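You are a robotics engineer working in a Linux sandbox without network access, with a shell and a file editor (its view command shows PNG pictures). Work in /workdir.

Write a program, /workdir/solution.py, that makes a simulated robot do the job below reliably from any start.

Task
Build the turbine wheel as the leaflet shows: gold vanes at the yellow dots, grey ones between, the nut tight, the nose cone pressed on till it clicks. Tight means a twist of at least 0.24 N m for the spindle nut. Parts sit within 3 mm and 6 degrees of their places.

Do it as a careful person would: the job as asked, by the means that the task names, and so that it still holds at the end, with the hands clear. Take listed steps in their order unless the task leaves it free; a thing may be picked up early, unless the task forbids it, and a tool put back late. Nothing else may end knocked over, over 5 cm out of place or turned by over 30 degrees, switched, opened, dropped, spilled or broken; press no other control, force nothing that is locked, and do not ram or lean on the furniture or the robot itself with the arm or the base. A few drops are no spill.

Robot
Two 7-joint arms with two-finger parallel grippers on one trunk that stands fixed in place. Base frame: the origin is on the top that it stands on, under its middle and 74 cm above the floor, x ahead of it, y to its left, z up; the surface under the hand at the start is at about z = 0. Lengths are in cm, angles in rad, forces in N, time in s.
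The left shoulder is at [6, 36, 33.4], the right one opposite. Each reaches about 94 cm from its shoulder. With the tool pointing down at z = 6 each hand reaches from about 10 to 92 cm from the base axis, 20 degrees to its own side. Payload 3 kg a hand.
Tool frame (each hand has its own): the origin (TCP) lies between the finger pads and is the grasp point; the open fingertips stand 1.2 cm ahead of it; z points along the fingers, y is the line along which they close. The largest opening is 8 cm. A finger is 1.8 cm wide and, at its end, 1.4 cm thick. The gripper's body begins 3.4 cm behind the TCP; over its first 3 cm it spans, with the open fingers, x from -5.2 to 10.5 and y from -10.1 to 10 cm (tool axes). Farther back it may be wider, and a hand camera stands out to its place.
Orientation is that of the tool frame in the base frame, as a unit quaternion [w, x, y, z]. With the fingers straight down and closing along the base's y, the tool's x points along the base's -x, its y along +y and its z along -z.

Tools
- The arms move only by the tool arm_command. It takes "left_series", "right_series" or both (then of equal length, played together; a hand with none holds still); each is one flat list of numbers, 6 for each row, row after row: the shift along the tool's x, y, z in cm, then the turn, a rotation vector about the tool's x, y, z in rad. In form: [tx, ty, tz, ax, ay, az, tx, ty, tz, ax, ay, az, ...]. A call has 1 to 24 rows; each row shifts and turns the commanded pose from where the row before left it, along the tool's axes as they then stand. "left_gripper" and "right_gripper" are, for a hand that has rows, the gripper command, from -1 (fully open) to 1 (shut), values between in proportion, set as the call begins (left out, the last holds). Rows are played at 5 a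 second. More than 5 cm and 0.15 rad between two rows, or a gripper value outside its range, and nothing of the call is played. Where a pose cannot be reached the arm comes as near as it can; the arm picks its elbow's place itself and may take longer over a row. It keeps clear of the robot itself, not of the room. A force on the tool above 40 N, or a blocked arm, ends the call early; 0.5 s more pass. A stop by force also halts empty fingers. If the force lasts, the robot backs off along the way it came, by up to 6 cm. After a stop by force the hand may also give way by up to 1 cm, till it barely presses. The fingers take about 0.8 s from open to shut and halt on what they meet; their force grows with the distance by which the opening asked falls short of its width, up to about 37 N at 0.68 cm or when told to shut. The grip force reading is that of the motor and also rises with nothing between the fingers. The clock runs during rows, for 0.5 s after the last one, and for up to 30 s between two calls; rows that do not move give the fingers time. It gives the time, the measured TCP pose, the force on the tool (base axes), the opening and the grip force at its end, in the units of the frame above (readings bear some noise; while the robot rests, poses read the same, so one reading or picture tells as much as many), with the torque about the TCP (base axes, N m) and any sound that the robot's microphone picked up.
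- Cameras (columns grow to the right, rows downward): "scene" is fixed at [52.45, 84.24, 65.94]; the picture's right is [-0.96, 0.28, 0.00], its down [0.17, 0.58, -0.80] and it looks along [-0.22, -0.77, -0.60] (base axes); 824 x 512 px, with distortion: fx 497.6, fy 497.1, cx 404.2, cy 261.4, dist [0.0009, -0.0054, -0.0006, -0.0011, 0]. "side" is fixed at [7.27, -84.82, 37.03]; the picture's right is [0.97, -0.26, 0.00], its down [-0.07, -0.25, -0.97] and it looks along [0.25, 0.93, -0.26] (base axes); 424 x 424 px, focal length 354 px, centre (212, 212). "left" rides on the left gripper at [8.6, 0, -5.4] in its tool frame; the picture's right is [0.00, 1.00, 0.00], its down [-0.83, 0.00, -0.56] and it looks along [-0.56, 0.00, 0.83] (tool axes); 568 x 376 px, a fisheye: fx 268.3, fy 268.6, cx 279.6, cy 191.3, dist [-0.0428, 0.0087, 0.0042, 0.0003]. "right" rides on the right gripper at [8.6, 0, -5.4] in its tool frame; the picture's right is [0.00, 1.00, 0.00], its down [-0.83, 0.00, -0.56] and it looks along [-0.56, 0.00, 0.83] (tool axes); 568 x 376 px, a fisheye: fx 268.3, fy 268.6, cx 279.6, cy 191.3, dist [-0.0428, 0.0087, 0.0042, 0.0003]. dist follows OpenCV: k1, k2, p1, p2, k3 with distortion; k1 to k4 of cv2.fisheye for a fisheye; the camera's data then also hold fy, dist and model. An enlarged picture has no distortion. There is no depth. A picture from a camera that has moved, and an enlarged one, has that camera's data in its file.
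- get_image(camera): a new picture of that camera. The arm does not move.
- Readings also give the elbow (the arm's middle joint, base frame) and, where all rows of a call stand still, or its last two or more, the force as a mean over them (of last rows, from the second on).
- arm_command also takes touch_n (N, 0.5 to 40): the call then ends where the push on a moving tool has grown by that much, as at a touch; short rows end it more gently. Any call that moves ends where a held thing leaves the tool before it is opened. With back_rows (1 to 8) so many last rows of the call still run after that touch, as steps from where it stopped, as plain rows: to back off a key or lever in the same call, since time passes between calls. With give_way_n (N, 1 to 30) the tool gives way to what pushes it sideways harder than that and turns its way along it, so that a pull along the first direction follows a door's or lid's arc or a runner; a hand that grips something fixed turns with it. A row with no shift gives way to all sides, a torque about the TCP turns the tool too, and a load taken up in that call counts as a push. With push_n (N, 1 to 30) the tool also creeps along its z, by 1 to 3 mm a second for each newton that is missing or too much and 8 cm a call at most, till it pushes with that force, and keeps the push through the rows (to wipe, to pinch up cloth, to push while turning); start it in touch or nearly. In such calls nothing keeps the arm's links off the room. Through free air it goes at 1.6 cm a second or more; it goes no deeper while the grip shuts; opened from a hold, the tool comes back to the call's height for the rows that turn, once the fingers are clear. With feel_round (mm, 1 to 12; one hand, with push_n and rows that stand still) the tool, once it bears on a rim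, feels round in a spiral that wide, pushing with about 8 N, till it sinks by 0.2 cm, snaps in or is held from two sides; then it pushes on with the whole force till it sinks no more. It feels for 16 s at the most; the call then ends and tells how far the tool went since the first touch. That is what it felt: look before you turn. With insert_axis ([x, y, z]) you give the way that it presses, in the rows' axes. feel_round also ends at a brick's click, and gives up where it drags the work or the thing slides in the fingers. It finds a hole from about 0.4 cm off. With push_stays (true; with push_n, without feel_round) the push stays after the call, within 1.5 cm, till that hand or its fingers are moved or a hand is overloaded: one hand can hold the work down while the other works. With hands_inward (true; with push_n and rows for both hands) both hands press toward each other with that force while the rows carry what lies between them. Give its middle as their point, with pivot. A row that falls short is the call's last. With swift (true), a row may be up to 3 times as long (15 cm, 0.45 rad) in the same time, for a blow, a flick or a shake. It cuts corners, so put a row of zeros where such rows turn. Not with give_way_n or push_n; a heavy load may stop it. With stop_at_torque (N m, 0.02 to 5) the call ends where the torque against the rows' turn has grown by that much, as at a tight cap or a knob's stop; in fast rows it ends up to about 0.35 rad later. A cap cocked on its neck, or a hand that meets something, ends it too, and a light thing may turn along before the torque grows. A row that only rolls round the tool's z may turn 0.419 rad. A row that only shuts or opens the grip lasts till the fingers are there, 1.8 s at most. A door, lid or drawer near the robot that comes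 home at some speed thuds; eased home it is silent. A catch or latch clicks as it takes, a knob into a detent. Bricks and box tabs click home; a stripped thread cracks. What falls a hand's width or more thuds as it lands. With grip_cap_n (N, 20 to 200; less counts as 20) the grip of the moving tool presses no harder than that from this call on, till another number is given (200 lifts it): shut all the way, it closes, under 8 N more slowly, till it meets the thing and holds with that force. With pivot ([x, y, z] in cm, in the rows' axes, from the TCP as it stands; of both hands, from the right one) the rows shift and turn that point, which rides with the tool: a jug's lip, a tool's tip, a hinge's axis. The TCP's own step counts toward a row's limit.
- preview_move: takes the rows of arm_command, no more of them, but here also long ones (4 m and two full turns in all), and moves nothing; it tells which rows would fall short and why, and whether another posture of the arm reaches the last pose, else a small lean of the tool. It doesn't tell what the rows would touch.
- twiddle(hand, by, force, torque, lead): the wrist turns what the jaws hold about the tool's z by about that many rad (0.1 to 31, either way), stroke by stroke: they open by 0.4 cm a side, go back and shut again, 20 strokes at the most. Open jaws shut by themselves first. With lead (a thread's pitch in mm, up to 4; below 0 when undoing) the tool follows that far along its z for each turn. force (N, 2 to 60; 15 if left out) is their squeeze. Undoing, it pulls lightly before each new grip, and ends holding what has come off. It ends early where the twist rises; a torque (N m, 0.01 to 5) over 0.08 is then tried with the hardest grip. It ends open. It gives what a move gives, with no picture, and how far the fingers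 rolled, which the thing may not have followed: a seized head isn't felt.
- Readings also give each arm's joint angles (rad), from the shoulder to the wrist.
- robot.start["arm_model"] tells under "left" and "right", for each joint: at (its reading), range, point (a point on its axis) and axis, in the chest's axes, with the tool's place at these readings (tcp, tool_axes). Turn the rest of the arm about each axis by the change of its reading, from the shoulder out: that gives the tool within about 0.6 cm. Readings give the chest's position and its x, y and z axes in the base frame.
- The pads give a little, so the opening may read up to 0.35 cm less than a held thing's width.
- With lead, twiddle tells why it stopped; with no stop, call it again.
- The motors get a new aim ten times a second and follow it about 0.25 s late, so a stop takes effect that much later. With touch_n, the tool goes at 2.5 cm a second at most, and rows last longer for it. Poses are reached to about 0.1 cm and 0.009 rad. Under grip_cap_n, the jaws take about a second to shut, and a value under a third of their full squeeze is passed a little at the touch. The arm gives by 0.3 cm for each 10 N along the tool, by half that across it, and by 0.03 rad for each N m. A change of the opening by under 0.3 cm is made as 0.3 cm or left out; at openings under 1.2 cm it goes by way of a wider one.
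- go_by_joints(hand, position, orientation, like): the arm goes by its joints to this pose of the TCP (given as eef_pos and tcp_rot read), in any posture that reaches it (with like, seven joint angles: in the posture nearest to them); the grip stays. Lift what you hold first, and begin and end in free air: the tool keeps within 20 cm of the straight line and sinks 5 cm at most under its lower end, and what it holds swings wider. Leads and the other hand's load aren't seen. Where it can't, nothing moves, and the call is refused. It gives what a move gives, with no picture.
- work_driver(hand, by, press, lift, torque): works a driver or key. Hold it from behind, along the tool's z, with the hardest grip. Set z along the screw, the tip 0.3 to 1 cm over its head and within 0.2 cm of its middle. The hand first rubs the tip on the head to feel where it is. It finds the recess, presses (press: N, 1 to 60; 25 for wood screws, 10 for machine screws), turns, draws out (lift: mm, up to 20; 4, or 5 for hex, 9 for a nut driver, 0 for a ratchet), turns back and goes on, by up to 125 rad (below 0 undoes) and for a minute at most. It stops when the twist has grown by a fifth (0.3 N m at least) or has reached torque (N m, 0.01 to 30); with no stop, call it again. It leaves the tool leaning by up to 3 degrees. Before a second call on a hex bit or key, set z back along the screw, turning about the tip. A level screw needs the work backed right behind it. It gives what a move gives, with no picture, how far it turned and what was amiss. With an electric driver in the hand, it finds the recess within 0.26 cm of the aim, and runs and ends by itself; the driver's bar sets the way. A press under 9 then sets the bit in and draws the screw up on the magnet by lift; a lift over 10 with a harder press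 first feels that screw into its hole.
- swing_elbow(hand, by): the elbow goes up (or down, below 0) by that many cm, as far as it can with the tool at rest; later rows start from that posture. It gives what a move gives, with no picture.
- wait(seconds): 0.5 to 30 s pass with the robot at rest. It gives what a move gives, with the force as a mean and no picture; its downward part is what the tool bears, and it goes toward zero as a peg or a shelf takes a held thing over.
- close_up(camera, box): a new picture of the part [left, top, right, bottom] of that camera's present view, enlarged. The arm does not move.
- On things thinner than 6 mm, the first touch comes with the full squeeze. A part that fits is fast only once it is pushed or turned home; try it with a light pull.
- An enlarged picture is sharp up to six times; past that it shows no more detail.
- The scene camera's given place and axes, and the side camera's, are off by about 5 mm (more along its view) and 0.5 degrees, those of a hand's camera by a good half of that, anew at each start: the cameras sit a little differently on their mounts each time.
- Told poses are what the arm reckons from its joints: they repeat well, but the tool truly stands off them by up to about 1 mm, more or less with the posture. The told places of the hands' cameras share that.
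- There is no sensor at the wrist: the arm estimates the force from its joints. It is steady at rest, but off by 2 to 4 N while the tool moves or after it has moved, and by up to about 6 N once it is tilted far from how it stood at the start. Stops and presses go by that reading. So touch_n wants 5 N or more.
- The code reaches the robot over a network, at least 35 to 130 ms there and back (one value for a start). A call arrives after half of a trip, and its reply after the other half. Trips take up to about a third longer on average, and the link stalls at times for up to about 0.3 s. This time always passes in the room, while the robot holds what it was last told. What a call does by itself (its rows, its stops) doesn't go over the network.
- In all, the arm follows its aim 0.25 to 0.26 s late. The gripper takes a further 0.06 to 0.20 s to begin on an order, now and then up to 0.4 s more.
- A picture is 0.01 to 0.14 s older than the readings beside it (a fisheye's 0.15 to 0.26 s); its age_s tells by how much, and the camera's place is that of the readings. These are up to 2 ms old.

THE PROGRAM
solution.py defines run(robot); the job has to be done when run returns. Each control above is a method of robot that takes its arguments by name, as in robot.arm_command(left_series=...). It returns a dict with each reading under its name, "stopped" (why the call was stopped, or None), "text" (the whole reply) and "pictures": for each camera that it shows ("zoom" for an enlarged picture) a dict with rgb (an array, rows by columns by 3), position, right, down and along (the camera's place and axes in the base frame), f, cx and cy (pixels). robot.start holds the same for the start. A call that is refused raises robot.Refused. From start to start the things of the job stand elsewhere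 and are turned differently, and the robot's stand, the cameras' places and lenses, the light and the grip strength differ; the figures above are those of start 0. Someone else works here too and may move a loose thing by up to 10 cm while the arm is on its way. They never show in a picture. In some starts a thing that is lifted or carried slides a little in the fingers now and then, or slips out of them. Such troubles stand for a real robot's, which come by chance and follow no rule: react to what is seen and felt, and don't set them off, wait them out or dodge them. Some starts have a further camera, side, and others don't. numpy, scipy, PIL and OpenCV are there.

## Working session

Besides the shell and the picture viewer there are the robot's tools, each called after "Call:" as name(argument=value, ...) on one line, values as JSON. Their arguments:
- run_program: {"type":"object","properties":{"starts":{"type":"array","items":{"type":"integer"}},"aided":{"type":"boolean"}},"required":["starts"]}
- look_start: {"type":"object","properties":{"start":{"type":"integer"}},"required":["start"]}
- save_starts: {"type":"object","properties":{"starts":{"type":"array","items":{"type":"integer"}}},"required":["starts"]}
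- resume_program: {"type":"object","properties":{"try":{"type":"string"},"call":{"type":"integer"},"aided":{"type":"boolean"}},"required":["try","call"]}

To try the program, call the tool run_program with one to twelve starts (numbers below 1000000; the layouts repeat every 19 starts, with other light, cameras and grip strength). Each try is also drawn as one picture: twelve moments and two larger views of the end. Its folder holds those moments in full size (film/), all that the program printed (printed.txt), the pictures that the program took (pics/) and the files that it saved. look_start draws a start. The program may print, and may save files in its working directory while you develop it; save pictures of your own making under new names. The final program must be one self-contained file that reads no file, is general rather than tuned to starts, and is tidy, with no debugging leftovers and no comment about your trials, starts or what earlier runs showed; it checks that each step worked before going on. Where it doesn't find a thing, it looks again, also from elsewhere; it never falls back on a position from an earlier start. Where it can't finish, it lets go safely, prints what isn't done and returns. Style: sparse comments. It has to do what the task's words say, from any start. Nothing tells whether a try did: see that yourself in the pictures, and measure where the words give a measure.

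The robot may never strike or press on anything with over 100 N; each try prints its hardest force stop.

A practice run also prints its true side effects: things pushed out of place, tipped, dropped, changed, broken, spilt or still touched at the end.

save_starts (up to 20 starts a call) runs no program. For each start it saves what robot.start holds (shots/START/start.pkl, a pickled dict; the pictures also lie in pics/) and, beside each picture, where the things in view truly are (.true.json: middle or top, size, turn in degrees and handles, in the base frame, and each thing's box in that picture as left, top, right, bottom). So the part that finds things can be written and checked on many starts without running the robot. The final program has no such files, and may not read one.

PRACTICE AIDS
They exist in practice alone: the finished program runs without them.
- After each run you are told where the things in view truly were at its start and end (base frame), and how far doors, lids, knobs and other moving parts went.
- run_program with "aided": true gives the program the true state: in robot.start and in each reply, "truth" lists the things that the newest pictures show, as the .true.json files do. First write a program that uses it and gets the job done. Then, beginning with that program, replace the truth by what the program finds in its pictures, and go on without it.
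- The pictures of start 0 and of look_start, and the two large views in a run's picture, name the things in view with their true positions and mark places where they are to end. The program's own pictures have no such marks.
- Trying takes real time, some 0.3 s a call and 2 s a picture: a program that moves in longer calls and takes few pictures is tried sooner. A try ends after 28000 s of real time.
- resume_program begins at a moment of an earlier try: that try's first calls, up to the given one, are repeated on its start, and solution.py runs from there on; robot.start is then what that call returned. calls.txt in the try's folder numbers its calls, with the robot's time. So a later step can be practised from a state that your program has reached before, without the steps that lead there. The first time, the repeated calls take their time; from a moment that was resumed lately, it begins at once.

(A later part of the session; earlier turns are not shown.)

```bash
cd /workdir; ls; wc -l src/*.py; cat dev/mk.sh; cat src/h_job.py
```

```text
dev
pics
runs
shots
solution.py
src
src_v1
src_v2
src_v3
src_v4
src_v5
src_v6
src_v7
start0
  181 src/a_geom.py
  197 src/b_parts.py
   92 src/c_arm.py
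   99 src/d_space.py
  268 src/e_vision.py
  227 src/f_hand.py
  146 src/g_bench.py
  510 src/h_job.py
 1720 total
#!/bin/bash
cd /workdir; cat src/*.py "$@" > solution.py; python3 -c "import ast;ast.parse(open('solution.py').read())"


Pick = namedtuple('Pick', 'reach thing place grip path')
Put = namedtuple('Put', 'reach seat place path')
Builder = namedtuple('Builder', 'effort hand grip')
TAKE_GAP, LEAVE_GAP, TOUCH, SURE = 1.3, 0.75, 8, 0.62
PROBES = [(0, 0), (0, 0), (0.12, 0), (-0.12, 0), (0, 0.12), (0, -0.12)]
# How far a held part may have slid: the jaws leave it only one plane to move in.
HELD = np.array([0.15, 0.1, 0.1, 0.02, 0.04, 0.05])
SLID = np.array([0.3, 0.1, 0.6, 0.02, 0.04, 0.05])
SAGGED = np.array([0.3, 0.1, 0.6, 0.02, 0.12, 0.05])
PLACED = np.array([0.1, 0.1, 0.06, 0.003, 0.003, 0.01])
MOUNTED = np.array([0.1, 0.1, 0.06, 0.01, 0.01, 0.06])
SEATED = np.array([0.15, 0.1, 0.5, 0.05, 0.05, 0.05])
SLIDES = nudges((0, 0.3, 0.1), (2, 0.8, 0.1))
SAGS = nudges((0, 0.3, 0.1), (2, 0.6, 0.1), (4, 0.15, 0.05))
STRAYS = raised(nudges((0, 4.5, 0.18), (1, 4.5, 0.18)), 0.2)
HANGS = raised(nudges((0, 0.6, 0.3), (1, 0.6, 0.3), (2, 2.8, 0.2), (3, 0.3, 0.15), (4, 0.3, 0.15)), 2.8)


def cost_of(pick):
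    return pick.reach.cost + 0.5 * lean_of(pick.path[-1])


class Job(Bench):
    def __init__(self, robot):
        super().__init__(robot)
        self.robot = robot
        self.hosts, self.taken, self.to_check, self.target = {}, {}, [], None

    def seat_place(self, kind, seat):
        return self.hosts[kind.host].place @ kind.seats[seat]

    def seated(self, kind, seat):
        return Thing(kind, self.seat_place(kind, seat) @ (DROOP if kind.shape is VANE else np.eye(4)))

    def free_seats(self, kind):
        return [seat for seat in range(len(kind.seats)) if (kind, seat) not in self.taken]

    def unfinished(self):
        return [kind for kind in ORDER if self.free_seats(kind)]

    def finished_wheel(self):
        things = [self.hosts[STAND]] + [self.seated(kind, seat) for kind in ORDER for seat in range(len(kind.seats))]
        return np.vstack([self.room.leaflet] + [level(t.skin, 0) for t in things])

    def off_axis(self, point):
        return norm((point - self.hosts[STAND].middle)[..., :2])

    def holder(self):
        return next((hand for hand in self.hands if hand.load), None)

    def ways_down(self, hand, kind, place, hold, scenery):
        """The best straight way between a hover and a hold on a part that stands at this place."""
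        tool, thing = place @ hold.tool, Thing(kind, place)
        boxes = hand_boxes(hold.width + TAKE_GAP, Thing(kind, inv(hold.tool)))
        for out in [(0, 0, 8), (0, 0, 13)] if thing.aloft else [(0, 0, 8), -9 * tool[:3, 2], (0, 0, 13)]:
            shifts = np.linspace(out, np.zeros(3), 9)
            path = [pose(shift) @ tool for shift in shifts]
            reach = hand.reach(path, boxes[:-1], scenery, boxes)
            if reach and comes_free(thing, shifts, scenery):
                return reach, path
        return None, None

    def picks(self, thing, grips, hands, scenery=None):
        scenery = self.room.scenery(without=thing) if scenery is None else scenery
        for hold, hand, spin in product(grips, hands, thing.kind.spins if thing.upright else [np.eye(4)]):
            place = thing.place @ spin
            reach, path = self.ways_down(hand, thing.kind, place, hold, scenery)
            if reach:
                yield Pick(reach, thing, place, hold, path)

    def way_in(self, kind, place, held):
        """The tool's straight way from its hover to where it lets a part go at this place."""
        tool = place @ inv(held)
        z, above = tool[2, 3], tool[2, 3] - place[2, 3]
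        if kind.shape is VANE:
            start, end = z + 4.2 + 5 * lean_of(tool), z + 0.03
        else:
            start, end = SPINDLE_TIP + 2.6 + above, max(LET_GO.get(kind, 0) + above, LOWEST_ON_SPINDLE)
        return [at_height(tool, height) for height in np.linspace(start, end, 7)]

    def puts(self, hand, kind, hold):
        load, scenery = Thing(kind, inv(hold.tool)), self.room.scenery()
        boxes = hand_boxes(hold.width + LEAVE_GAP, load)
        for seat, spin in product(self.free_seats(kind), kind.spins):
            place = self.seat_place(kind, seat) @ spin
            path = self.way_in(kind, place, load.place)
            reach = hand.reach(path, boxes[:-1], scenery, boxes)
            if reach:
                yield Put(reach, seat, place, path)

    def builders(self, kind):
        """The hands and grips with which a part of this kind can be brought to a free seat, the best first."""
        efforts = [Builder(min((put.reach.cost for put in self.puts(hand, kind, hold)), default=np.inf)
                           + 3 * lean_of(hold.tool), hand, hold) for hand, hold in product(self.hands, kind.grips)]
        return sorted((b for b in efforts if b.effort < np.inf), key=lambda b: b.effort)

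    def best_shift(self, things):
        """The best pick that serves to move one of these parts, or to turn it toward the right way up."""
        picks = []
        for rank, thing in product((0, 1), things):
            best = min(map(cost_of, picks), default=np.inf)
            for grips in thing.spare_grips()[rank:rank + 1] if best > (1.5, 2.5)[rank] else ():
                picks += self.picks(thing, grips, self.hands)
        return min(picks, key=cost_of, default=None)

    def plan(self, kind):
        """The next pick, or None. It builds a part in, unless it is much safer to move the part first."""
        things, builders = [t for t in self.room.loose if t.kind is kind], self.builders(kind)
        if not builders:
            raise Setback(f'the seat of the {kind.name} is out of reach')
        options = [(b.effort - builders[0].effort + pick.reach.cost, pick) for b, t in product(builders, things)
                   if t.upright for pick in self.picks(t, [b.grip], [b.hand])]
        ways = {t: len({pick.reach.hand for _, pick in options if pick.thing is t}) for t in things}
        cost, pick = min(options, key=lambda o: o[0] + 0.3 * ways[o[1].thing], default=(np.inf, None))
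        shift = self.best_shift([t for t in things if not ways[t]] or things) if cost > 3 else None
        return shift if shift and cost_of(shift) + 2 < cost else pick

    def unblock(self, kind):
        """With no way to take a part of this kind: looks at one closely, and else moves a neighbour away from it."""
        thing = self.random.choice([t for t in self.room.loose if t.kind is kind])
        self.examine(self.view_of(thing.middle, 22, kind.radius + 3, (0.38, 0.15, 0.6, -0.1)), thing)
        gaps = {t: cdist(t.skin, thing.skin).min() for t in self.room.loose if t is not thing}
        shifts = (self.best_shift([t]) for t in sorted(gaps, key=gaps.get) if gaps[t] < 4)
        pick = self.plan(kind) or next(filter(None, shifts), None)
        if not pick:
            self.to_check.append(thing.middle)
            raise Setback(f'the {kind.name} is out of reach')
        return pick

    def lost(self, kind, near, what):
        """The setback of a part that has to be looked for anew, and may have fallen over."""
        self.upset.add(kind)
        self.to_check.append(near)
        return Setback(f'the {kind.name} {what}')

    def check_load(self, hand):
        if hand.load and hand.opening < hand.grip.width - 0.7:
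            kind, hand.load = hand.load.kind, None
            if self.off_axis(hand.tool[:3, 3]) > 18:
                self.target = None
            raise self.lost(kind, hand.tool[:2, 3], 'slipped out of the fingers')

    def examine(self, view, thing):
        """Brings a loose part's place up to date with a close view."""
        kind, others = thing.kind, [t for t in self.room.built + self.room.loose if t is not thing]
        place = view and recognise(view, thing, self.room.built, kind in self.upset)
        if place is None or view.share(kind.colour, Thing(kind, place), others) < 0.25:
            self.room.loose.remove(thing)
            raise self.lost(kind, thing.middle, 'is not where it was')
        thing.place = place

    def take(self, pick):
        hand, thing, kind = pick.reach.hand, pick.thing, pick.thing.kind
        hand.jaws(pick.grip.width + TAKE_GAP)
        hand.go(pick.reach)
        thing.place = pick.place
        self.examine(hand.look(thing.middle, kind.radius + 2 + (kind in self.upset)), thing)
        path = np.array([thing.place @ inv(pick.place) @ T for T in pick.path])
        gap = self.room.hand_gap(path, hand_boxes(hand.opening), self.room.scenery(without=thing))
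        if gap < FINE - 0.15 or norm(offset(pick.place, thing.place)[3:]) > 0.4:
            raise Setback(f'the {kind.name} needs another grip')
        hand.steer(path[0])
        reply = hand.steer(path[4], step=2)
        if not reply['stopped']:
            reply = hand.steer(path[-1], step=0.4, touch_n=TOUCH)
        if not reply['stopped']:
            hand.jaws(0)
            if abs(hand.opening - pick.grip.width + 0.1) < 0.25:
                held = inv(hand.tool) @ thing.place
                held[1, 3] = inv(pick.grip.tool)[1, 3]
                hand.load, hand.grip = Thing(kind, held), pick.grip
                self.room.loose.remove(thing)
            else:
                hand.jaws(pick.grip.width + TAKE_GAP)
        hand.slide(path[0], step=1.5)
        if not hand.load:
            raise self.lost(kind, thing.middle, 'was missed by the fingers')
        self.check_load(hand)

    def spare_spots(self, kind, scenery):
        """Places on bare mat, the roomy ones that both arms reach with ease first."""
        bare = cv2.distanceTransform(np.uint8(self.mat > 0), cv2.DIST_L2, 3)
        spots = self.cells[::4, ::4][bare[::4, ::4] > kind.radius + 2]
        free = cdist(spots, scenery[:, :3]).min(1) - kind.radius
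        reach = cdist(spots[:, :2], [hand.arm.shoulder[:2] for hand in self.hands])
        lacks = [32 - reach.min(1), 0.3 * (reach.max(1) - 65), 24 - norm(spots), 7 - free, 22 - self.off_axis(spots)]
        awkward = np.maximum(lacks, 0).sum(0)
        usable = (free > 2.5) & (self.off_axis(spots) > 12 + kind.radius)
        return spots[usable][np.argsort(awkward[usable])]

    def way_aside(self, hand):
        """Where the held part can be stood so that it is easy to take up again, and the way there."""
        kind, scenery = hand.load.kind, self.room.scenery()
        hold, later = Grip(inv(hand.load.place), hand.grip.width), np.vstack([scenery, self.finished_wheel()])
        rest = kind.grounded(hand.grip.lay)
        rest = raised(rest, max(0.05, lowest_tcp(lean_of(rest @ hold.tool)) - (rest @ hold.tool)[2, 3]))
        grips = {b.hand: [b.grip] for b in self.builders(kind)[::-1]}

        def next_cost(thing, taker):
            holds = grips.get(taker, []) if thing.upright else thing.spare_grips()[0]
            return min((pick.reach.cost for pick in self.picks(thing, holds, [taker], later)), default=8)

        best = (np.inf, None, None, None)
        for i, spot in enumerate(self.spare_spots(kind, scenery)[:100]):
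            for yaw in ROUND:
                place = flat(*spot, yaw) @ rest
                reach, path = self.ways_down(hand, kind, place, hold, scenery)
                if reach and reach.cost < best[0]:
                    thing = Thing(kind, flat(*spot, yaw_of(place)) if tilt_of(place) < 0.5 else place)
                    costs = [next_cost(thing, taker) for taker in self.hands]
                    cost = reach.cost + min(costs) + 0.2 * max(costs)
                    best = min(best, (cost, thing, reach, path), key=lambda o: o[0])
            if best[0] < 2.5 + 0.1 * i:
                break
        if best[0] == np.inf:
            raise Setback(f'there is no room to put the {kind.name} down')
        return best[1:]

    def set_aside(self, hand):
        """Stands the held part on the mat. One that touches down too soon in two places has slid in the fingers."""
        for again in (False, True):
            thing, reach, path = self.way_aside(hand)
            self.target = None
            hand.go(reach)
            self.check_load(hand)
            hand.slide(path[4], step=2)
            touched = hand.slide(path[-1], step=0.3, touch_n=TOUCH)['stopped']
            self.check_load(hand)
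            if norm(hand.tool[:3, 3] - path[-1][:3, 3]) < 1 or again and touched:
                break
            hand.slide(path[0], step=1.5)
            self.mat[norm(self.cells - thing.place[:3, 3]) < 3] = -1
        else:
            raise Setback(f'the {thing.kind.name} does not get down to the table')
        hand.load = None
        hand.jaws(hand.grip.width + TAKE_GAP)
        self.room.loose.append(thing)
        self.to_check.append(thing.middle)
        hand.slide(path[0], step=1.5)

    def see_load(self, hand, view):
        """Measures how the part sits in the fingers now."""
        load = hand.load
        guess = view.tool @ load.place
        firm = view.fit(load.kind.shape, guess, HELD, reaches=(10, 6, 4, 3))
        slid = view.locate(load.kind.shape, guess, *((SAGS, SAGGED) if load.kind.shape is VANE else (SLIDES, SLID)))
        fit = slid if slid.score > firm.score + 0.06 else firm
        if fit.score < 0.5:
            raise Setback(f'the {load.kind.name} is not to be made out in the fingers')
        load.place = inv(view.tool) @ fit.place

    def see_host(self, kind, view):
        host = self.hosts[kind.host]
        screens = [t for t in self.room.built if t is not host]
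        if view.hand.load:
            screens.append(Thing(kind, view.tool @ view.hand.load.place))
        fit = view.fit(host.kind.shape, host.place, PLACED if host.kind is STAND else MOUNTED, screens)
        return fit.place if fit.score > 0.25 else host.place

    def look_over(self, hand, kind):
        """One picture of both the fingers and the wheel."""
        eye, host = (hand.tool @ hand.mount)[:3, 3], self.hosts[kind.host].place
        P = np.vstack([apply(hand.tool @ hand.load.place, kind.shape.skin) if hand.load else hand.tool[:3, 3],
                       apply(host, level(polygon(5.5, 12), 1))]) - eye
        P /= norm(P)[:, None]
        middle = (P.min(0) + P.max(0)) / 2
        return hand.look(eye + middle, norm(middle) * np.tan(np.arccos((P @ middle).min() / norm(middle)) + 0.04))

    def line_up(self, hand, put):
        """Corrects the hover till the part is seen right over its seat. Gives the way in."""
        kind = hand.load.kind
        spin = inv(self.hosts[kind.host].place) @ put.place
        for _ in range(4):
            view = self.look_over(hand, kind)
            self.check_load(hand)
            self.see_load(hand, view)
            path = np.array(self.way_in(kind, self.see_host(kind, view) @ spin, hand.load.place))
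            if self.room.hand_gap(path, hand_boxes(hand.opening + LEAVE_GAP), self.room.scenery()) < 0:
                break
            error = offset(view.tool, path[0])
            hand.steer(path[0], step=1)
            if norm(error[:3]) < 0.3 and norm(error[3:]) < 0.05:
                return path
        raise Setback(f'the {kind.name} does not line up')

    def choose_put(self, hand):
        """Seats that the other hand cannot reach go first. The nut needs room for the wrist to roll both ways."""
        kind = hand.load.kind
        puts = list(self.puts(hand, kind, hand.grip))
        if not puts:
            raise Setback(f'no seat is in reach with this hold on the {kind.name}')
        rival = {put.seat for put in self.puts(hand.other, kind, hand.grip)} if len(kind.seats) > 1 else ()
        return min(puts, key=lambda p: p.reach.cost + (p.seat in rival) + (kind is NUT) * abs(p.reach.posture[6] + 0.8))

    def lower(self, hand, path):
        """Lets the part down its way in; where it catches, a hair to each side. Gives the way's end."""
        for i, aside in enumerate(PROBES):
            end = path[-1] @ flat(*aside)
            if i > 1:
                hand.slide(at_height(end, hand.tool[2, 3] + 0.3), step=0.3)
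            reply = hand.steer(end, step=0.25, touch_n=TOUCH)
            self.check_load(hand)
            if not reply['stopped'] or hand.tool[2, 3] - end[2, 3] < 0.45:
                return end
        hand.slide(path[0], step=1)
        raise Setback(f'the {hand.load.kind.name} caught on the way in')

    def fit_in(self, hand):
        kind, put = hand.load.kind, self.choose_put(hand)
        self.target = kind, put.seat
        hand.go(put.reach)
        self.check_load(hand)
        path, hand.heard = self.line_up(hand, put), ''
        centred = self.lower(hand, path) @ hand.load.place @ kind.grips[0].tool
        hand.load = None
        hand.jaws(hand.grip.width + LEAVE_GAP)
        if kind.shape is VANE:
            self.leave_vane(hand, put.place)
        tight = kind is not NUT or self.screw_nut(hand, centred)
        hand.slide(at_height(hand.aim, path[0, 2, 3]), step=1.5)
        clicked = kind is not CONE or self.press_cone(hand, centred)
        hand.jaws(8)
        self.inspect(self.look_over(hand, kind), tight and clicked)

    def leave_vane(self, hand, place):
        """Draws the open fingers off the vane's tip where there is room: on their way up they might drag it along."""
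        out = pose(1.3 * place[:3, 0]) @ hand.aim
        way = np.array([raised(out, dz) for dz in np.linspace(0, 6, 4)])
        if self.room.hand_gap(way, hand_boxes(hand.opening), self.room.scenery()) > FINE and hand.can_slide(out):
            hand.slide(out, step=0.5)

    def screw_nut(self, hand, centred):
        """Runs the nut down, lightly at first. True once it is felt to be tight."""
        hand.slide(at_height(centred, LET_GO[NUT] + 1.35), step=0.3, touch_n=TOUCH)
        home = at_height(centred, NUT.seats[0][2, 3] + 1.45)
        for squeeze in (15, 15, 40, 40, 40, 40):
            reply = hand.call('twiddle', hand=hand.name, by=31, force=squeeze, torque=TIGHT + 0.04, lead=PITCH_MM)
            hand.aim, reached = hand.tool, 'rose to the torque' in (reply['stopped'] or '')
            if squeeze > 15 and (self.nut_twist(hand, home) >= TIGHT or reached):
                return True
        return False

    def nut_twist(self, hand, centred):
        """The twist that the nut bears in slow strokes with the full grip."""
        loose, twists = hand.grip.width + LEAVE_GAP, []
        hand.jaws(loose)
        hand.slide(centred, step=0.3)
        for _ in range(3):
            hand.slide(centred @ flat(0, 0, 0, -0.15))
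            hand.jaws(0)
            on_nut = hand.opening > hand.grip.width - 0.7
            hand.slide(centred @ flat(0, 0, 0, 0.15), turn=0.04)
            twist = hand.twist
            hand.jaws(loose)
            twists.append((twist - hand.twist) * on_nut)
        return np.median(twists)

    def press_cone(self, hand, centred):
        """Presses on the cone's tip with the shut fingers, harder step by step, till it clicks."""
        tip = at_height(centred, CONE.seats[0][2, 3] + CONE.high[2] + 1.4)
        hand.slide(raised(tip, 2.5))
        hand.jaws(0)
        for push in (28, 32, 35):
            if 'snap' in hand.heard:
                break
            hand.slide(tip, step=0.2, touch_n=TOUCH)
            start, unloaded = hand.aim, hand.force[2]
            for depth in np.arange(0.15, 2.3, 0.15):
                reply = hand.slide(raised(start, -depth), step=0.1)
                if reply['stopped'] or 'snap' in hand.heard or hand.force[2] - unloaded > push:
                    break
            hand.slide(raised(tip, 2.5), step=1)
        return 'snap' in hand.heard

    def seat_view(self, kind, seat, side):
        """A close, slanting view of a seat and of the table below it."""
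        thing = self.seated(kind, seat)
        yaws = yaw_of(thing.place) + side * np.linspace(0.3, 0.9 if kind.shape is VANE else 2.5, 6)
        return self.view_of(thing.middle - [0, 0, 2 * (kind.shape is VANE)], 25, 11, (-0.3, 0, 0.4), yaws)

    def evidence(self, view, kind, fit):
        """From 0 to 1, by edges and colour. Bare metal mirrors the mat, so half its own colour is enough."""
        return 0.8 * fit.score + 0.4 * min(view.share(kind.colour, Thing(kind, fit.place), self.room.built), 0.5)

    def seen_home(self, view, kind, seat):
        wanted = self.see_host(kind, view) @ inv(self.hosts[kind.host].place) @ self.seated(kind, seat).place
        fit = view.locate(kind.shape, wanted, nudges((2, 0.2, 0.1)), SEATED, self.room.built)
        error = offset(wanted, fit.place)
        return self.evidence(view, kind, fit) > SURE and norm(error[:3]) < 0.27 and norm(error[3:5]) < 0.09

    def seen_astray(self, views, kind, seat):
        """The part, if these views agree that it hangs above its seat or lies below it."""
        home, screens, best = self.seated(kind, seat).place, self.room.built, (SURE, [])
        guesses = [(home, HANGS)]
        if kind.shape is VANE:
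            below = apply(home, (1.5, 0, 0))[:2]
            lies = [flat(*below, 0, yaw) @ rest for yaw in np.arange(24) * PI / 12 for rest in kind.rests]
            guesses += [(lie, inv(lie) @ STRAYS @ lie) for lie in lies]
        for view, (guess, moves) in product(views, guesses):
            place = view.locate(kind.shape, guess, moves, ASKEW, screens).place
            fits = [v.fit(kind.shape, place, SEATED, screens) for v in views]
            shown = max(v.clear(apply(place, kind.shape.skin), screens).mean() for v in views)
            merit = min(self.evidence(v, kind, fit) for v, fit in zip(views, fits)) - 0.4 * max(0.7 - shown, 0)
            best = max(best, (merit, [Thing(kind, fits[-1].place)]), key=lambda o: o[0])
        return best[1]

    def inspect(self, view, fast):
        """Looks for the part that was on its way to the target seat. fast: it needs no more turning or pressing."""
        (kind, seat), self.target, views = self.target, None, []
        for side in (0, 1, -1):
            view = self.seat_view(kind, seat, side) if side else view
            if view and (fast or kind is NUT) and self.seen_home(view, kind, seat):
                self.hosts[kind] = self.seated(kind, seat)
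                self.room.built.append(self.hosts[kind])
                if not fast:
                    raise GiveUp('the nut does not come tight')
                self.taken[kind, seat] = self.hosts[kind]
                return
            views += [view] if view and side else []
        self.room.loose += self.seen_astray(views, kind, seat)
        raise self.lost(kind, self.seated(kind, seat).middle, 'is not in its seat')

    def make_room(self):
        """Takes up a part that is astray on the wheel, or that the wheel would put out of reach; False if none."""
        wheel = self.finished_wheel()
        near = [t for t in self.room.loose
                if t.kind not in (SLEEVE, DISC) and self.off_axis(t.middle) < 24 and not t.aloft]
        cramped = [t for t in near if not (t.upright and any(self.picks(t, t.kind.grips, self.hands, wheel)))]
        for thing in [t for t in self.room.loose if t.aloft] + cramped:
            shift = self.best_shift([thing])
            if shift:
                self.take(shift)
                return True
        return False

    def fetch(self, kind):
        if not any(t.kind is kind for t in self.room.loose):
            self.upset.add(kind)
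            self.search([kind], self.spots())
        if not any(t.kind is kind for t in self.room.loose):
            self.target = kind, self.random.choice(self.free_seats(kind))
            raise Setback(f'a {kind.name} is nowhere to be seen')
        self.take(self.plan(kind) or self.unblock(kind))

    def next_step(self, fumbles):
        """Disposes of the held part, or looks into what is in doubt, or takes the next part up."""
        hand = self.holder()
        if hand:
            self.check_load(hand)
            buildable = any(hand.grip is hold for hold in hand.load.kind.grips)
            (self.fit_in if buildable and fumbles < 2 else self.set_aside)(hand)
        elif self.target:
            self.inspect(None, self.target[0] not in (NUT, CONE))
        elif self.to_check:
            self.look_again(self.to_check.pop())
        elif not self.make_room():
            self.fetch(self.unfinished()[0])

    def build(self):
        self.survey()
        self.hosts[STAND] = self.room.built[0]
        self.hosts[DISC] = self.seated(DISC, 0)
        setbacks, fumbles = Counter(), 0
        for _ in range(300):
            if not self.unfinished():
                return
            try:
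                self.next_step(fumbles)
                fumbles = 0
            except (Setback, self.robot.Refused) as setback:
                setbacks[len(self.taken)] += 1
                if setbacks[len(self.taken)] > 15:
                    raise GiveUp(setback)
                print(f'Trying again: {setback}.')
                fumbles += 1
                for hand in self.hands:
                    hand.note_failure()
        raise GiveUp('no headway')

    def let_go(self, hand):
        """Stands what a hand still holds on the mat, or else on whatever is right below it."""
        for _ in range(3):
            with suppress(Setback, self.robot.Refused):
                if hand.load:
                    self.set_aside(hand)
        if hand.load:
            start, hand.load = hand.aim, None
            hand.slide(at_height(start, 1.5), touch_n=TOUCH)
            hand.jaws(hand.grip.width + LEAVE_GAP)
            hand.slide(start)

    def withdraw(self):
        for hand in self.hands:
            self.let_go(hand)
        for hand, park in product(self.hands, PARKS):
            with suppress(Setback, self.robot.Refused):
                if hand.park is None:
                    hand.go_park(park)


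def run(robot):
    job = Job(robot)
    try:
        job.build()
        print('The turbine wheel is built.')
    except (GiveUp, Setback, robot.Refused) as reason:
        print(f'Not finished: {reason}. Not done:', ', '.join(kind.name for kind in job.unfinished()))
    job.withdraw()
```

```bash
cd /workdir; cat dev/load.py; cat dev/rep.py; ls runs | tail -20; grep -n "another grip\|not where" runs/056_start108/printed.txt | head -40
```

```text
import glob,pickle,re,sys,time,json
for f in sorted(glob.glob('/workdir/src/*.py')): exec(compile(open(f).read(),f,'exec'))
np.set_printoptions(precision=3,suppress=True,linewidth=190)
class FakeHand:
    def __init__(s,name): s.name=name; s.mount=MOUNT; s.mat_tint=None; s.load=None
def mkview(d,hand):
    hand.tool=hand.aim=d['tool']; hand.opening=d['opening']; R=d['tool'][:3,:3]@MOUNT[:3,:3]
    return View(dict(rgb=d['rgb'],f=d['f'],cx=d['centre'][0],cy=d['centre'][1],right=R[:,0],down=R[:,1],along=R[:,2]),hand)
def views_of(run):
    hands={n:FakeHand(n) for n in('left','right')}
    D=pickle.load(open(f'/workdir/runs/{run}/views.pkl','rb'))
    return [mkview(d,hands[d['hand']]) for d in D],hands,D
def montage(ims,cols,size,out='/tmp/m.png'):
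    ims=[cv2.resize(i,(size,size),interpolation=cv2.INTER_AREA if size<i.shape[0] else cv2.INTER_CUBIC) for i in ims]
    ims+= [ims[0]*0]*(-len(ims)%cols)
    cv2.imwrite(out,np.vstack([np.hstack(ims[i:i+cols]) for i in range(0,len(ims),cols)])[...,::-1])
def draw(v,thing,im=None,screens=(),col=(255,0,0),sc=1):
    im=np.ascontiguousarray(v.rgb.copy()) if im is None else im
    P,_=v.exposed(thing.kind.shape,thing.place,screens)
    for u in v.project(apply(thing.place,P)):
        u=(u+0.5)*sc-0.5
        cv2.circle(im,(int(u[0]*16),int(u[1]*16)),14,col,-1,cv2.LINE_AA,4)
    return im
L=pickle.load(open('/workdir/dev/layouts.pkl','rb'))
def truth(s):
    return json.load(open(f'/workdir/shots/{s%19}/pics/000_scene.true.json'))['things']
def vof(d):
    h=FakeHand(d['hand']); h.mount=d['mount']; h.mat_tint=d['tint']; return mkview(dict(d,rgb=cv2.imdecode(d['jpg'],1)),h)
KIND={k.name:k for k in (STAND,)+ORDER}
def show(run,idx,cols=4,size=380,which=-1):
    D=pickle.load(open(f'/workdir/runs/{run}/views.pkl','rb')); ims=[]
    for i in idx:
        v=vof(D[i]); im=np.ascontiguousarray(v.rgb.copy())
        for f in D[i]['fits'] if which is None else D[i]['fits'][which:][:1]: draw(v,Thing(KIND[f[1]],f[3]),im)
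        cv2.putText(im,str(i),(5,25),0,0.8,(255,255,0),2); ims.append(im)
    montage(ims,cols,size)
def state(run,t):
    import io,zlib
    class Rob:
        class Refused(Exception): pass
    S=pickle.load(open(f'/workdir/runs/{run}/states.pkl','rb')); k=min(S,key=lambda x:abs(x-t))
    C=[Rob(),STAND,*ORDER,*PARKS]+[g for k in ORDER for g in k.grips]
    class U(pickle.Unpickler):
        def persistent_load(s,i): return globals()[i] if isinstance(i,str) else C[i]
    return U(io.BytesIO(zlib.decompress(S[k]))).load()
# rep.py RUNPREFIX: short report of traced runs
import glob,re,sys
for d in sorted(glob.glob(f'/workdir/runs/{sys.argv[1]}_*')):
    L=open(d+'/trace.txt').read().splitlines(); t=0; ev=[]; tw=[]; mode=''; last=None; cpu=0
    for l in L:
        m=re.match(r'\s+t=(\d+)',l)
        if m: t=int(m[1])
        if l.startswith('=='):
            mode=l.split()[1]; cpu=l.split()[-1]
        if 'SETBACK' in l: ev.append(f'{t}:{l[11:70]}')
        elif 'DROPPED' in l or 'ASTRAY' in l: ev.append(f'{t}:{l}')
        elif 'REFUSED' in l: ev.append('R')
        elif 'STOP' in l and 'changed by as much' not in l and 'rose to' not in l: ev.append(f'{t}:{mode} STOP {l.split("STOP")[1][1:40]}')
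        if 'HEARD' in l and 'thud' not in l: ev.append(f'{t}:{mode} HEARD{l.split("HEARD")[1][:25]} {re.search(r"F\[.*?\]",l)[0]}')
        if mode=='screw_nut' and m:
            M=float(re.search(r' M([-\d.]+)',l)[1])
            if 'gripper' in l and "': 1.0" not in l and last is not None: tw.append(round(last-M,2))
            last=M
    print(d.split('/')[-1],f't={t} cpu={cpu} shifts={sum(l.startswith("== set_aside") for l in L)} refused={ev.count("R")} twists',tw[1:])
    for e in ev:
        if e!='R': print('    ',e)
053_start103
053_start104
053_start105
053_start106
053_start107
053_start108
053_start110
053_start121
053_start122
053_start125
054_start108
055_start121
056_start100
056_start104
056_start105
056_start108
056_start110
056_start121
056_start93
056_start96
7:Trying again: the disc needs another grip.
10:Trying again: the gold vane needs another grip.
12:Trying again: the gold vane needs another grip.
19:Trying again: the grey vane needs another grip.
20:Trying again: the grey vane needs another grip.
22:Trying again: the grey vane needs another grip.
23:Trying again: the grey vane needs another grip.
24:Trying again: the grey vane needs another grip.
25:Trying again: the grey vane needs another grip.
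26:Trying again: the grey vane needs another grip.
27:Trying again: the grey vane needs another grip.
28:Trying again: the grey vane is not where it was.
29:Trying again: the grey vane is not where it was.
30:Trying again: the grey vane needs another grip.
31:Trying again: the grey vane needs another grip.
32:Trying again: the grey vane needs another grip.
33:Trying again: the grey vane needs another grip.
34:Trying again: the grey vane is not where it was.
35:Trying again: the grey vane needs another grip.
```

```bash
cd /workdir; cat src/g_bench.py; cat src/f_hand.py
```

```text
class GiveUp(Exception):
    """The job cannot be finished."""


SURVEY = [(42, 0), (42, 30), (42, -30), (16, -22), (16, 22), (36, -56), (12, -56), (36, 58), (12, 56), (16, 0)]


class Bench:
    """The two hands, and what they have seen of the table."""

    def __init__(self, robot):
        self.hands = [Hand(name, robot) for name in ('left', 'right')]
        self.room = Room([hand.arm.shoulder for hand in self.hands])
        for hand, other in zip(self.hands, self.hands[::-1]):
            hand.room, hand.other = self.room, other
        self.cells = np.stack(np.meshgrid(np.arange(-20, 91.0), np.arange(-90, 91.0), [0.0]), -1)[:, :, 0]
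        self.mat = np.zeros(self.cells.shape[:2], np.float32)
        self.random = np.random.default_rng(1)
        self.upset = set()

    def view_of(self, point, distance, radius, pitches, yaws=ROUND, hands=None):
        """Takes a hand's camera to where it sees a point; None if there is no such place."""
        for pitch in pitches:
            found = filter(None, (hand.vantage(point, distance, [pitch], yaws) for hand in hands or self.hands))
            for reach in sorted(found, key=lambda r: r.cost + 0.3 * (r.hand.park is not None)):
                try:
                    reach.hand.go(reach)
                except Setback:
                    reach.hand.note_failure()
                    continue
                return reach.hand.look(point, radius)
        return None

    def overhead(self, spot, hands=None):
        """A view from above. The mat's map gets 1 where it has shown and -1 where something else has."""
        view = self.view_of(np.array([*spot[:2], 0.0]), 46, 23, (0.38, 0.15, 0.6, -0.1, 0.8), hands=hands)
        if view:
            self.mat[view.shows(view.project(self.cells), 25) & (self.mat == 0)] = -1
            self.mat[view.has('mat', self.cells)] = 1
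        return view

    def spots(self):
        """Places to look down on: all over the table, then all over again from other angles."""
        return SURVEY + [np.add(spot, self.random.uniform(-11, 11, 2)) for spot in SURVEY]

    def find_leaflet(self):
        """Its foot is a straight edge of its width, with mat in front of it and at both ends."""
        half, best = Room.LEAFLET[0] / 2, (2.0, None)
        grid = level(np.stack(np.meshgrid(*[np.arange(-28, 29.0)] * 2), -1).reshape(-1, 2), 0)
        for yaw in np.arange(-0.6, 0.61, 0.03):
            x, y = apply(flat(0, 0, 0, -yaw), grid)[:, :2].T.reshape(2, 57, 57)
            front, under = (abs(x + 1.5) < 1.5) & (abs(y) < half), (abs(x - 2.5) < 2.5) & (abs(y) < half)
            ends, beyond = under & (abs(y) > half - 3), (abs(x - 2.5) < 2.5) & (abs(abs(y) - half - 1.5) < 1.5)
            kernel = sum(k * m / m.sum() for k, m in ((1, front), (-0.5, under), (-0.5, ends), (1, beyond)))
            merit = cv2.filter2D(self.mat, -1, kernel, borderType=cv2.BORDER_CONSTANT)
            if merit.max() > best[0]:
                best = merit.max(), flat(*self.cells.reshape(-1, 3)[merit.argmax()], yaw)
        return best[1]

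    def find_fixtures(self):
        views, stands = [], []
        for spot in self.spots():
            view = self.overhead(spot)
            if view:
                views.append(view)
                stands = stands or detect(view, [STAND])
            foot = self.find_leaflet() if len(views) >= 3 else None
            if stands and foot is not None:
                self.room.built.append(stands[0])
                self.room.set_leaflet(foot)
                return views
        raise GiveUp('the stand or the leaflet is not to be seen')

    def calibrate(self):
        """Finds how each camera sits on its hand, and the stand's exact place, from views all round it."""
        stand, sightings = self.room.built[0], []
        point = apply(stand.place, (0, 0, 5))
        moves = nudges((0, 1, 0.17), (1, 1, 0.17), (2, 0.6, 0.3))
        for i, hand in enumerate(self.hands):
            for k in range(8):
                if sum(j == i for j, *_ in sightings) == 4:
                    break
                yaws = k * PI / 2 + (k > 3) * PI / 4 + np.array([0, 0.3, -0.3])
                view = self.view_of(point, 21, 9, [(0.05, 0.4), (0.4, 0.05)][k % 2], yaws, [hand])
                if not view:
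                    continue
                fit = view.locate(STAND.shape, stand.place, moves, FREE)
                if not sightings:
                    fit = view.locate(STAND.shape, fit.place, nudges((5, PI / 3, 0.02)), FREE)
                    stand.place = flat(*stand.place[:3, 3], yaw_of(fit.place))
                if fit.score > 0.45:
                    doubt = np.linalg.inv(fit.weight) + np.diag(np.repeat([0.04, 0.001], 3) ** 2)
                    scale = np.linalg.inv(np.linalg.cholesky(doubt))
                    sightings.append((i, view.tool, inv(view.camera) @ fit.place, scale))
            if sum(j == i for j, *_ in sightings) < 2:
                raise GiveUp(f'the {hand.name} camera gets no good view of the stand')

        def misses(x):
            mounts, place = [MOUNT @ pose(m[:3], m[3:]) for m in x[3:].reshape(2, 6)], flat(x[0], x[1], 0, x[2])
            errors = [scale @ offset(seen, inv(tool @ mounts[i]) @ place) for i, tool, seen, scale in sightings]
            return np.concatenate(errors + [x[3:] / np.tile(np.repeat([0.3, 0.006], 3), 2)])

        guess = np.r_[stand.place[:2, 3], yaw_of(stand.place), np.zeros(12)]
        x = least_squares(misses, guess, loss='soft_l1', f_scale=2).x
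        stand.place = flat(x[0], x[1], 0, x[2])
        for hand, m in zip(self.hands, x[3:].reshape(2, 6)):
            hand.mount = MOUNT @ pose(m[:3], m[3:])

    def note(self, view):
        """Brings the list of loose parts up to date with a view from above."""
        room = self.room
        kinds = [kind for kind in ORDER if sum(t.kind is kind for t in room.built) < len(kind.seats)]
        screens = room.built[1:] + [t for t in room.loose if t.aloft]
        seen = [t for t in detect(view, kinds, self.upset) if ball_gap(level([t.middle], 0), room.body) > -2
                and norm((t.middle - room.built[0].middle)[:2]) > 6.5
                and norm((t.middle - room.leaflet[:, :3])[:, :2]).min() > 2
                and not in_the_way(view.camera[:3, 3], t.middle, room.leaflet)
                and view.clear(t.skin, screens).mean() > 0.6]
        gone = [t for t in room.loose if view.clear(t.skin).mean() > 0.8 and view.share('mat', t) > 0.95]
        room.loose = [t for t in room.loose if t not in gone and not any(overlap(t, s) for s in seen)]
        for thing in sorted(seen, key=lambda t: not t.upright):
            if thing.upright or self.lacking([thing.kind]):
                room.loose.append(thing)

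    def lacking(self, kinds):
        things = self.room.loose + self.room.built + [hand.load for hand in self.hands if hand.load]
        return [kind for kind in kinds if sum(t.kind is kind for t in things) < len(kind.seats)]

    def look_again(self, spot):
        view = self.overhead(spot)
        if view:
            self.note(view)

    def search(self, kinds, spots):
        for spot in spots:
            if self.lacking(kinds):
                self.look_again(spot)

    def survey(self):
        views = self.find_fixtures()
        self.calibrate()
        for view in views:
            self.note(view)
        self.search(ORDER, self.spots()[len(views):])


class Setback(Exception):
    """A step did not work; it can be tried again."""


Reach = namedtuple('Reach', 'cost hand posture park goal')
ROLLS = np.arange(-3.6, 2.06, 0.025)
PARKS = [np.array([turn - out, -0.4, -turn, 2.25, -0.35 * np.sin(turn), 1.0, -0.8])
         for out in (1.25, 1.7) for turn in (0.0, 0.5, -0.5, 1.0, -1.0, 1.5)]
WIDE, FINE, ROOMY = 1.5, 0.25, 4.0


def likeness(A, B):
    """From 0 to 1: how near two poses of the tool are in place and in direction."""
    return np.exp(-norm(A[:3, 3] - B[:3, 3]) ** 2 / 16 - norm(A[:3, 2] - B[:3, 2]) ** 2 / 0.05)


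class Hand:
    """One arm with its gripper and camera."""

    def __init__(self, name, robot):
        self.name, self.robot = name, robot
        self.arm = Arm(name, robot.start)
        self.room = self.other = self.load = self.grip = self.mat_tint = None
        self.mount = MOUNT
        self.park, self.last, self.failed, self.heard = None, None, [], ''
        self.random = np.random.default_rng(0)
        self.read(robot.start)
        self.aim, self.settled = self.tool, True

    def read(self, reply):
        w, x, y, z = reply[self.name + '_tcp_rot']
        self.tool = pose(reply[self.name + '_eef_pos'], Rotation.from_quat([x, y, z, w]).as_rotvec())
        self.q = np.array(reply[self.name + '_joint angles'])
        self.opening = reply[self.name + '_opening']
        self.force, self.twist = np.array(reply[self.name + '_force']), reply[self.name + '_ft_torque'][2]

    def call(self, control, **arguments):
        reply = getattr(self.robot, control)(**arguments)
        self.read(reply)
        self.settled = control == 'wait'
        self.heard += str(reply.get('heard') or '')
        return reply

    def rows(self, goal, step, turn=0.13):
        shift, rotation = goal[:3, 3] - self.aim[:3, 3], turn_of(inv(self.aim) @ goal)
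        n = int(np.clip(np.ceil(max(norm(shift) / step, norm(rotation) / turn) - 1e-6), 1, 24))
        rows = [np.r_[(self.aim @ pose(turn=rotation * i / n))[:3, :3].T @ shift, rotation] / n for i in range(n)]
        return {self.name + '_series': np.ravel(rows).tolist()}

    def can_slide(self, goal):
        return 'every row is in reach' in self.robot.preview_move(**self.rows(goal, 2))['text']

    def slide(self, goal, step=3.0, turn=0.13, **options):
        """A straight move. Rows count from the commanded pose, which is kept in aim."""
        start = self.aim
        reply = self.call('arm_command', **self.rows(goal, step, turn), **options)
        self.aim = goal
        if "on the row's line" in (reply['stopped'] or ''):
            line = goal[:3, 3] - start[:3, 3]
            s = np.clip((self.tool[:3, 3] - start[:3, 3]) @ line / max(line @ line, 1e-9), 0, 1)
            self.aim = pose(start[:3, 3] + s * line, turn_of(start @ pose(turn=s * turn_of(inv(start) @ goal))))
        elif reply['stopped']:
            self.aim = self.tool
        return reply

    def steer(self, goal, **options):
        if not self.can_slide(goal):
            raise Setback(f'the {self.name} arm cannot go on from this posture')
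        return self.slide(goal, **options)

    def jaws(self, width):
        """Opens to this width; 0 grips with the full force."""
        order = {self.name + '_series': [0] * 6, self.name + '_gripper': 1 - min(width, 8) / 4}
        reply = self.call('arm_command', **order)
        if reply['stopped']:
            self.aim = self.tool
        return reply

    def look(self, point, radius):
        """An enlarged picture of the ball of this radius round a point."""
        if not self.settled:
            self.call('wait', seconds=0.5)
        x, y, z = apply(inv(self.tool @ self.mount), point)
        aside = max(np.hypot(x, y), 1e-6)
        centre = FISHEYE_CENTRE + FISHEYE_F * np.arctan2(aside, z) * np.array([x, y]) / aside
        half = np.clip(FISHEYE_F * np.arctan2(radius, norm([x, y, z])), 48, 140)
        centre = np.clip(centre, half, np.array([568, 376]) - half)
        box = np.r_[centre - half, centre + half].round().astype(int).tolist()
        return View(self.robot.close_up(camera=self.name, box=box)['pictures']['zoom'], self)

    def other_balls(self, park):
        return self.other.arm.balls(park) + [0, 0, 0, 2]

    def reach(self, path, boxes, scenery, hover_boxes=None):
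        """The best posture at the first pose of a straight path, and a place for the other arm; or None."""
        path, room = np.array(path), self.room
        high = self.arm.postures(path[0], ROLLS)
        low = self.arm.postures(path[-1], ROLLS) if len(path) > 1 else high
        body_gap = box_gap(path, boxes, room.body, ROOMY)
        if not len(high) or not len(low) or body_gap < 0 or room.hand_gap(path, boxes, scenery) < FINE:
            return None
        if room.hand_gap(path[0], boxes if hover_boxes is None else hover_boxes, scenery) < WIDE:
            return None
        jump = cdist(high, low, 'chebyshev')
        pairs = np.stack([high, low[jump.argmin(1)]], 1)
        cost = self.arm.strain(pairs).mean(1) + 0.5 * jump.min(1) + 0.05 * np.abs(high - self.q).sum(1)
        usable = (jump.min(1) < 0.8) & (self.arm.slack(pairs).min(1) > 0.06)
        pairs, cost = pairs[usable], cost[usable] + 0.25 * (ROOMY - body_gap)
        link_gap = room.link_gap(self.arm, pairs).min(1) if len(pairs) else np.zeros(0)
        if not (link_gap > 0).any():
            return None
        cost = np.where(link_gap > 0, cost + 0.2 * np.maximum(ROOMY - link_gap, 0), np.inf)
        failures = [(likeness(f.goal, path[-1]), f) for f in self.failed]
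        cost += sum(like * (0.4 + 1.5 * (np.abs(pairs[:, 0] - f.posture).max(1) < 0.3)) for like, f in failures)
        links, best = self.arm.balls(pairs)[:, :, :13], None
        for park in sorted(PARKS, key=lambda p: p is not self.other.park):
            others = self.other_balls(park)
            gap = np.minimum(ball_gap(links, others).min(1), box_gap(path, boxes, others, 8))
            total = np.where(gap > 0.5, cost, np.inf) + 0.2 * np.maximum(8 - gap, 0)
            total += 0.2 * (park is not self.other.park) + sum(0.15 * like for like, f in failures if f.park is park)
            if total.min() < (best.cost if best else np.inf):
                best = Reach(total.min(), self, pairs[total.argmin(), 0], park, path[-1])
            if best and best.cost <= cost.min() + 0.2:
                break
        return best

    def vantage(self, point, distance, pitches, yaws):
        """The best posture from which the camera has a free view of a point."""
        boxes, scenery, found = hand_boxes(8, self.load), self.room.scenery(), []
        for pitch, yaw in product(pitches, yaws):
            T = downward(yaw, pitch)
            eye = point - distance * apply(T, SIGHT)
            T[:3, 3] = eye - apply(T, MOUNT[:3, 3])
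            if not in_the_way(eye, point, np.vstack([self.room.body - [0, 0, 0, 1.5], self.room.leaflet])):
                found.append(self.reach([T], boxes, scenery))
        return min(filter(None, found), key=lambda r: r.cost, default=None)

    def route(self, goal, barred):
        """Postures that lead to the goal by straight lines in joint space, clear of everything."""
        room, arm = self.room, self.arm
        boxes, scenery, others = hand_boxes(self.opening, self.load), room.scenery(), self.other_balls(self.other.q)
        nodes = [self.q, goal]

        @cache
        def gaps(i, j):
            a, b = nodes[i], nodes[j]
            q = np.linspace(a, b, 2 + int(np.abs(b - a) @ [25, 25, 25, 25, 15, 15, 5]))
            T = arm.tool(q)
            return np.array([room.link_gap(arm, q).min(), ball_gap(arm.balls(q)[:, :13], others).min(),
                             box_gap(T, boxes, np.vstack([room.body, others]), ROOMY),
                             room.hand_gap(T, boxes, scenery) - WIDE])

        def clear(i, j, margin):
            need = np.min([[margin, margin, margin, 0]] + [gaps(k, k) for k in (i, j) if k < 2], 0) - 0.1
            refused = any(np.allclose([nodes[i], nodes[j]], edge, atol=0.02) for edge in barred)
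            return not refused and (gaps(i, j) > need).all()

        for stage, margin in enumerate((3, 3, 3, 2, 1, 0, 0, 0, 0, 0)):
            weights = cdist(nodes, nodes, 'chebyshev') + 0.3 * cdist(nodes, nodes, 'cityblock') + 0.3
            while (before := shortest_path(weights, indices=0, return_predecessors=True)[1])[1] >= 0:
                chain = [1]
                while chain[0]:
                    chain.insert(0, before[chain[0]])
                blocked = next((edge for edge in zip(chain, chain[1:]) if not clear(*edge, margin)), None)
                if not blocked:
                    return [nodes[i] for i in chain[1:]]
                weights[blocked] = np.inf
            for s, height in product((0, 0.5, 1), (room.floor + 21, room.floor + 31)):
                q = self.q + s * (goal - self.q) + self.random.normal(0, 0.1 * stage, 7)
                T = pose([*self.random.normal(0, 2 * stage, 2), 0]) @ arm.tool(q)
                T[2, 3] = max(T[2, 3], height)
                options = arm.postures(T, ROLLS)
                options = options[arm.slack(options) > 0.1]
                if len(options):
                    nodes.append(options[norm(options - q).argmin()])
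        raise Setback(f'no free way for the {self.name} arm')

    def hop(self, q):
        """Goes along a straight line in joint space: by halves if it is long or refused, the last bit by a slide."""
        tcp = self.arm.tool(np.linspace(self.q, q, 9))[:, :3, 3]
        if norm(tcp - np.linspace(tcp[0], tcp[-1], 9)).max() > 14 or tcp[:, 2].min() < tcp[[0, -1], 2].min() - 3.5:
            self.hop((self.q + q) / 2)
        T = self.arm.tool(q)
        x, y, z, w = Rotation.from_matrix(T[:3, :3]).as_quat()
        try:
            reply = self.call('go_by_joints', hand=self.name, position=T[:3, 3].tolist(),
                              orientation=[w, x, y, z], like=q.tolist())
            self.aim = self.tool if reply['stopped'] else T
        except self.robot.Refused:
            if norm(offset(self.tool, T) * np.repeat([1, 16], 3)) > 10:
                self.hop((self.q + q) / 2)
                return self.hop(q)
            if not self.can_slide(T):
                raise
            reply = self.slide(T)
        if reply['stopped']:
            raise Setback(reply['stopped'])

    def travel(self, goal):
        self.park, barred = None, []
        for _ in range(3):
            for q in self.route(goal, barred):
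                try:
                    self.hop(q)
                except self.robot.Refused:
                    barred.append([self.q, q])
                    break
            else:
                return
        raise Setback(f'the robot finds no way for the {self.name} arm')

    def go_park(self, park):
        if park is not self.park:
            self.travel(park)
            self.park = park

    def go(self, reach):
        self.last, self.other.last = reach, None
        self.other.go_park(reach.park)
        self.travel(reach.posture)

    def note_failure(self):
        """Makes the last way taken, and ways like it, less attractive."""
        self.failed += [self.last] if self.last else []
        self.last = None
```

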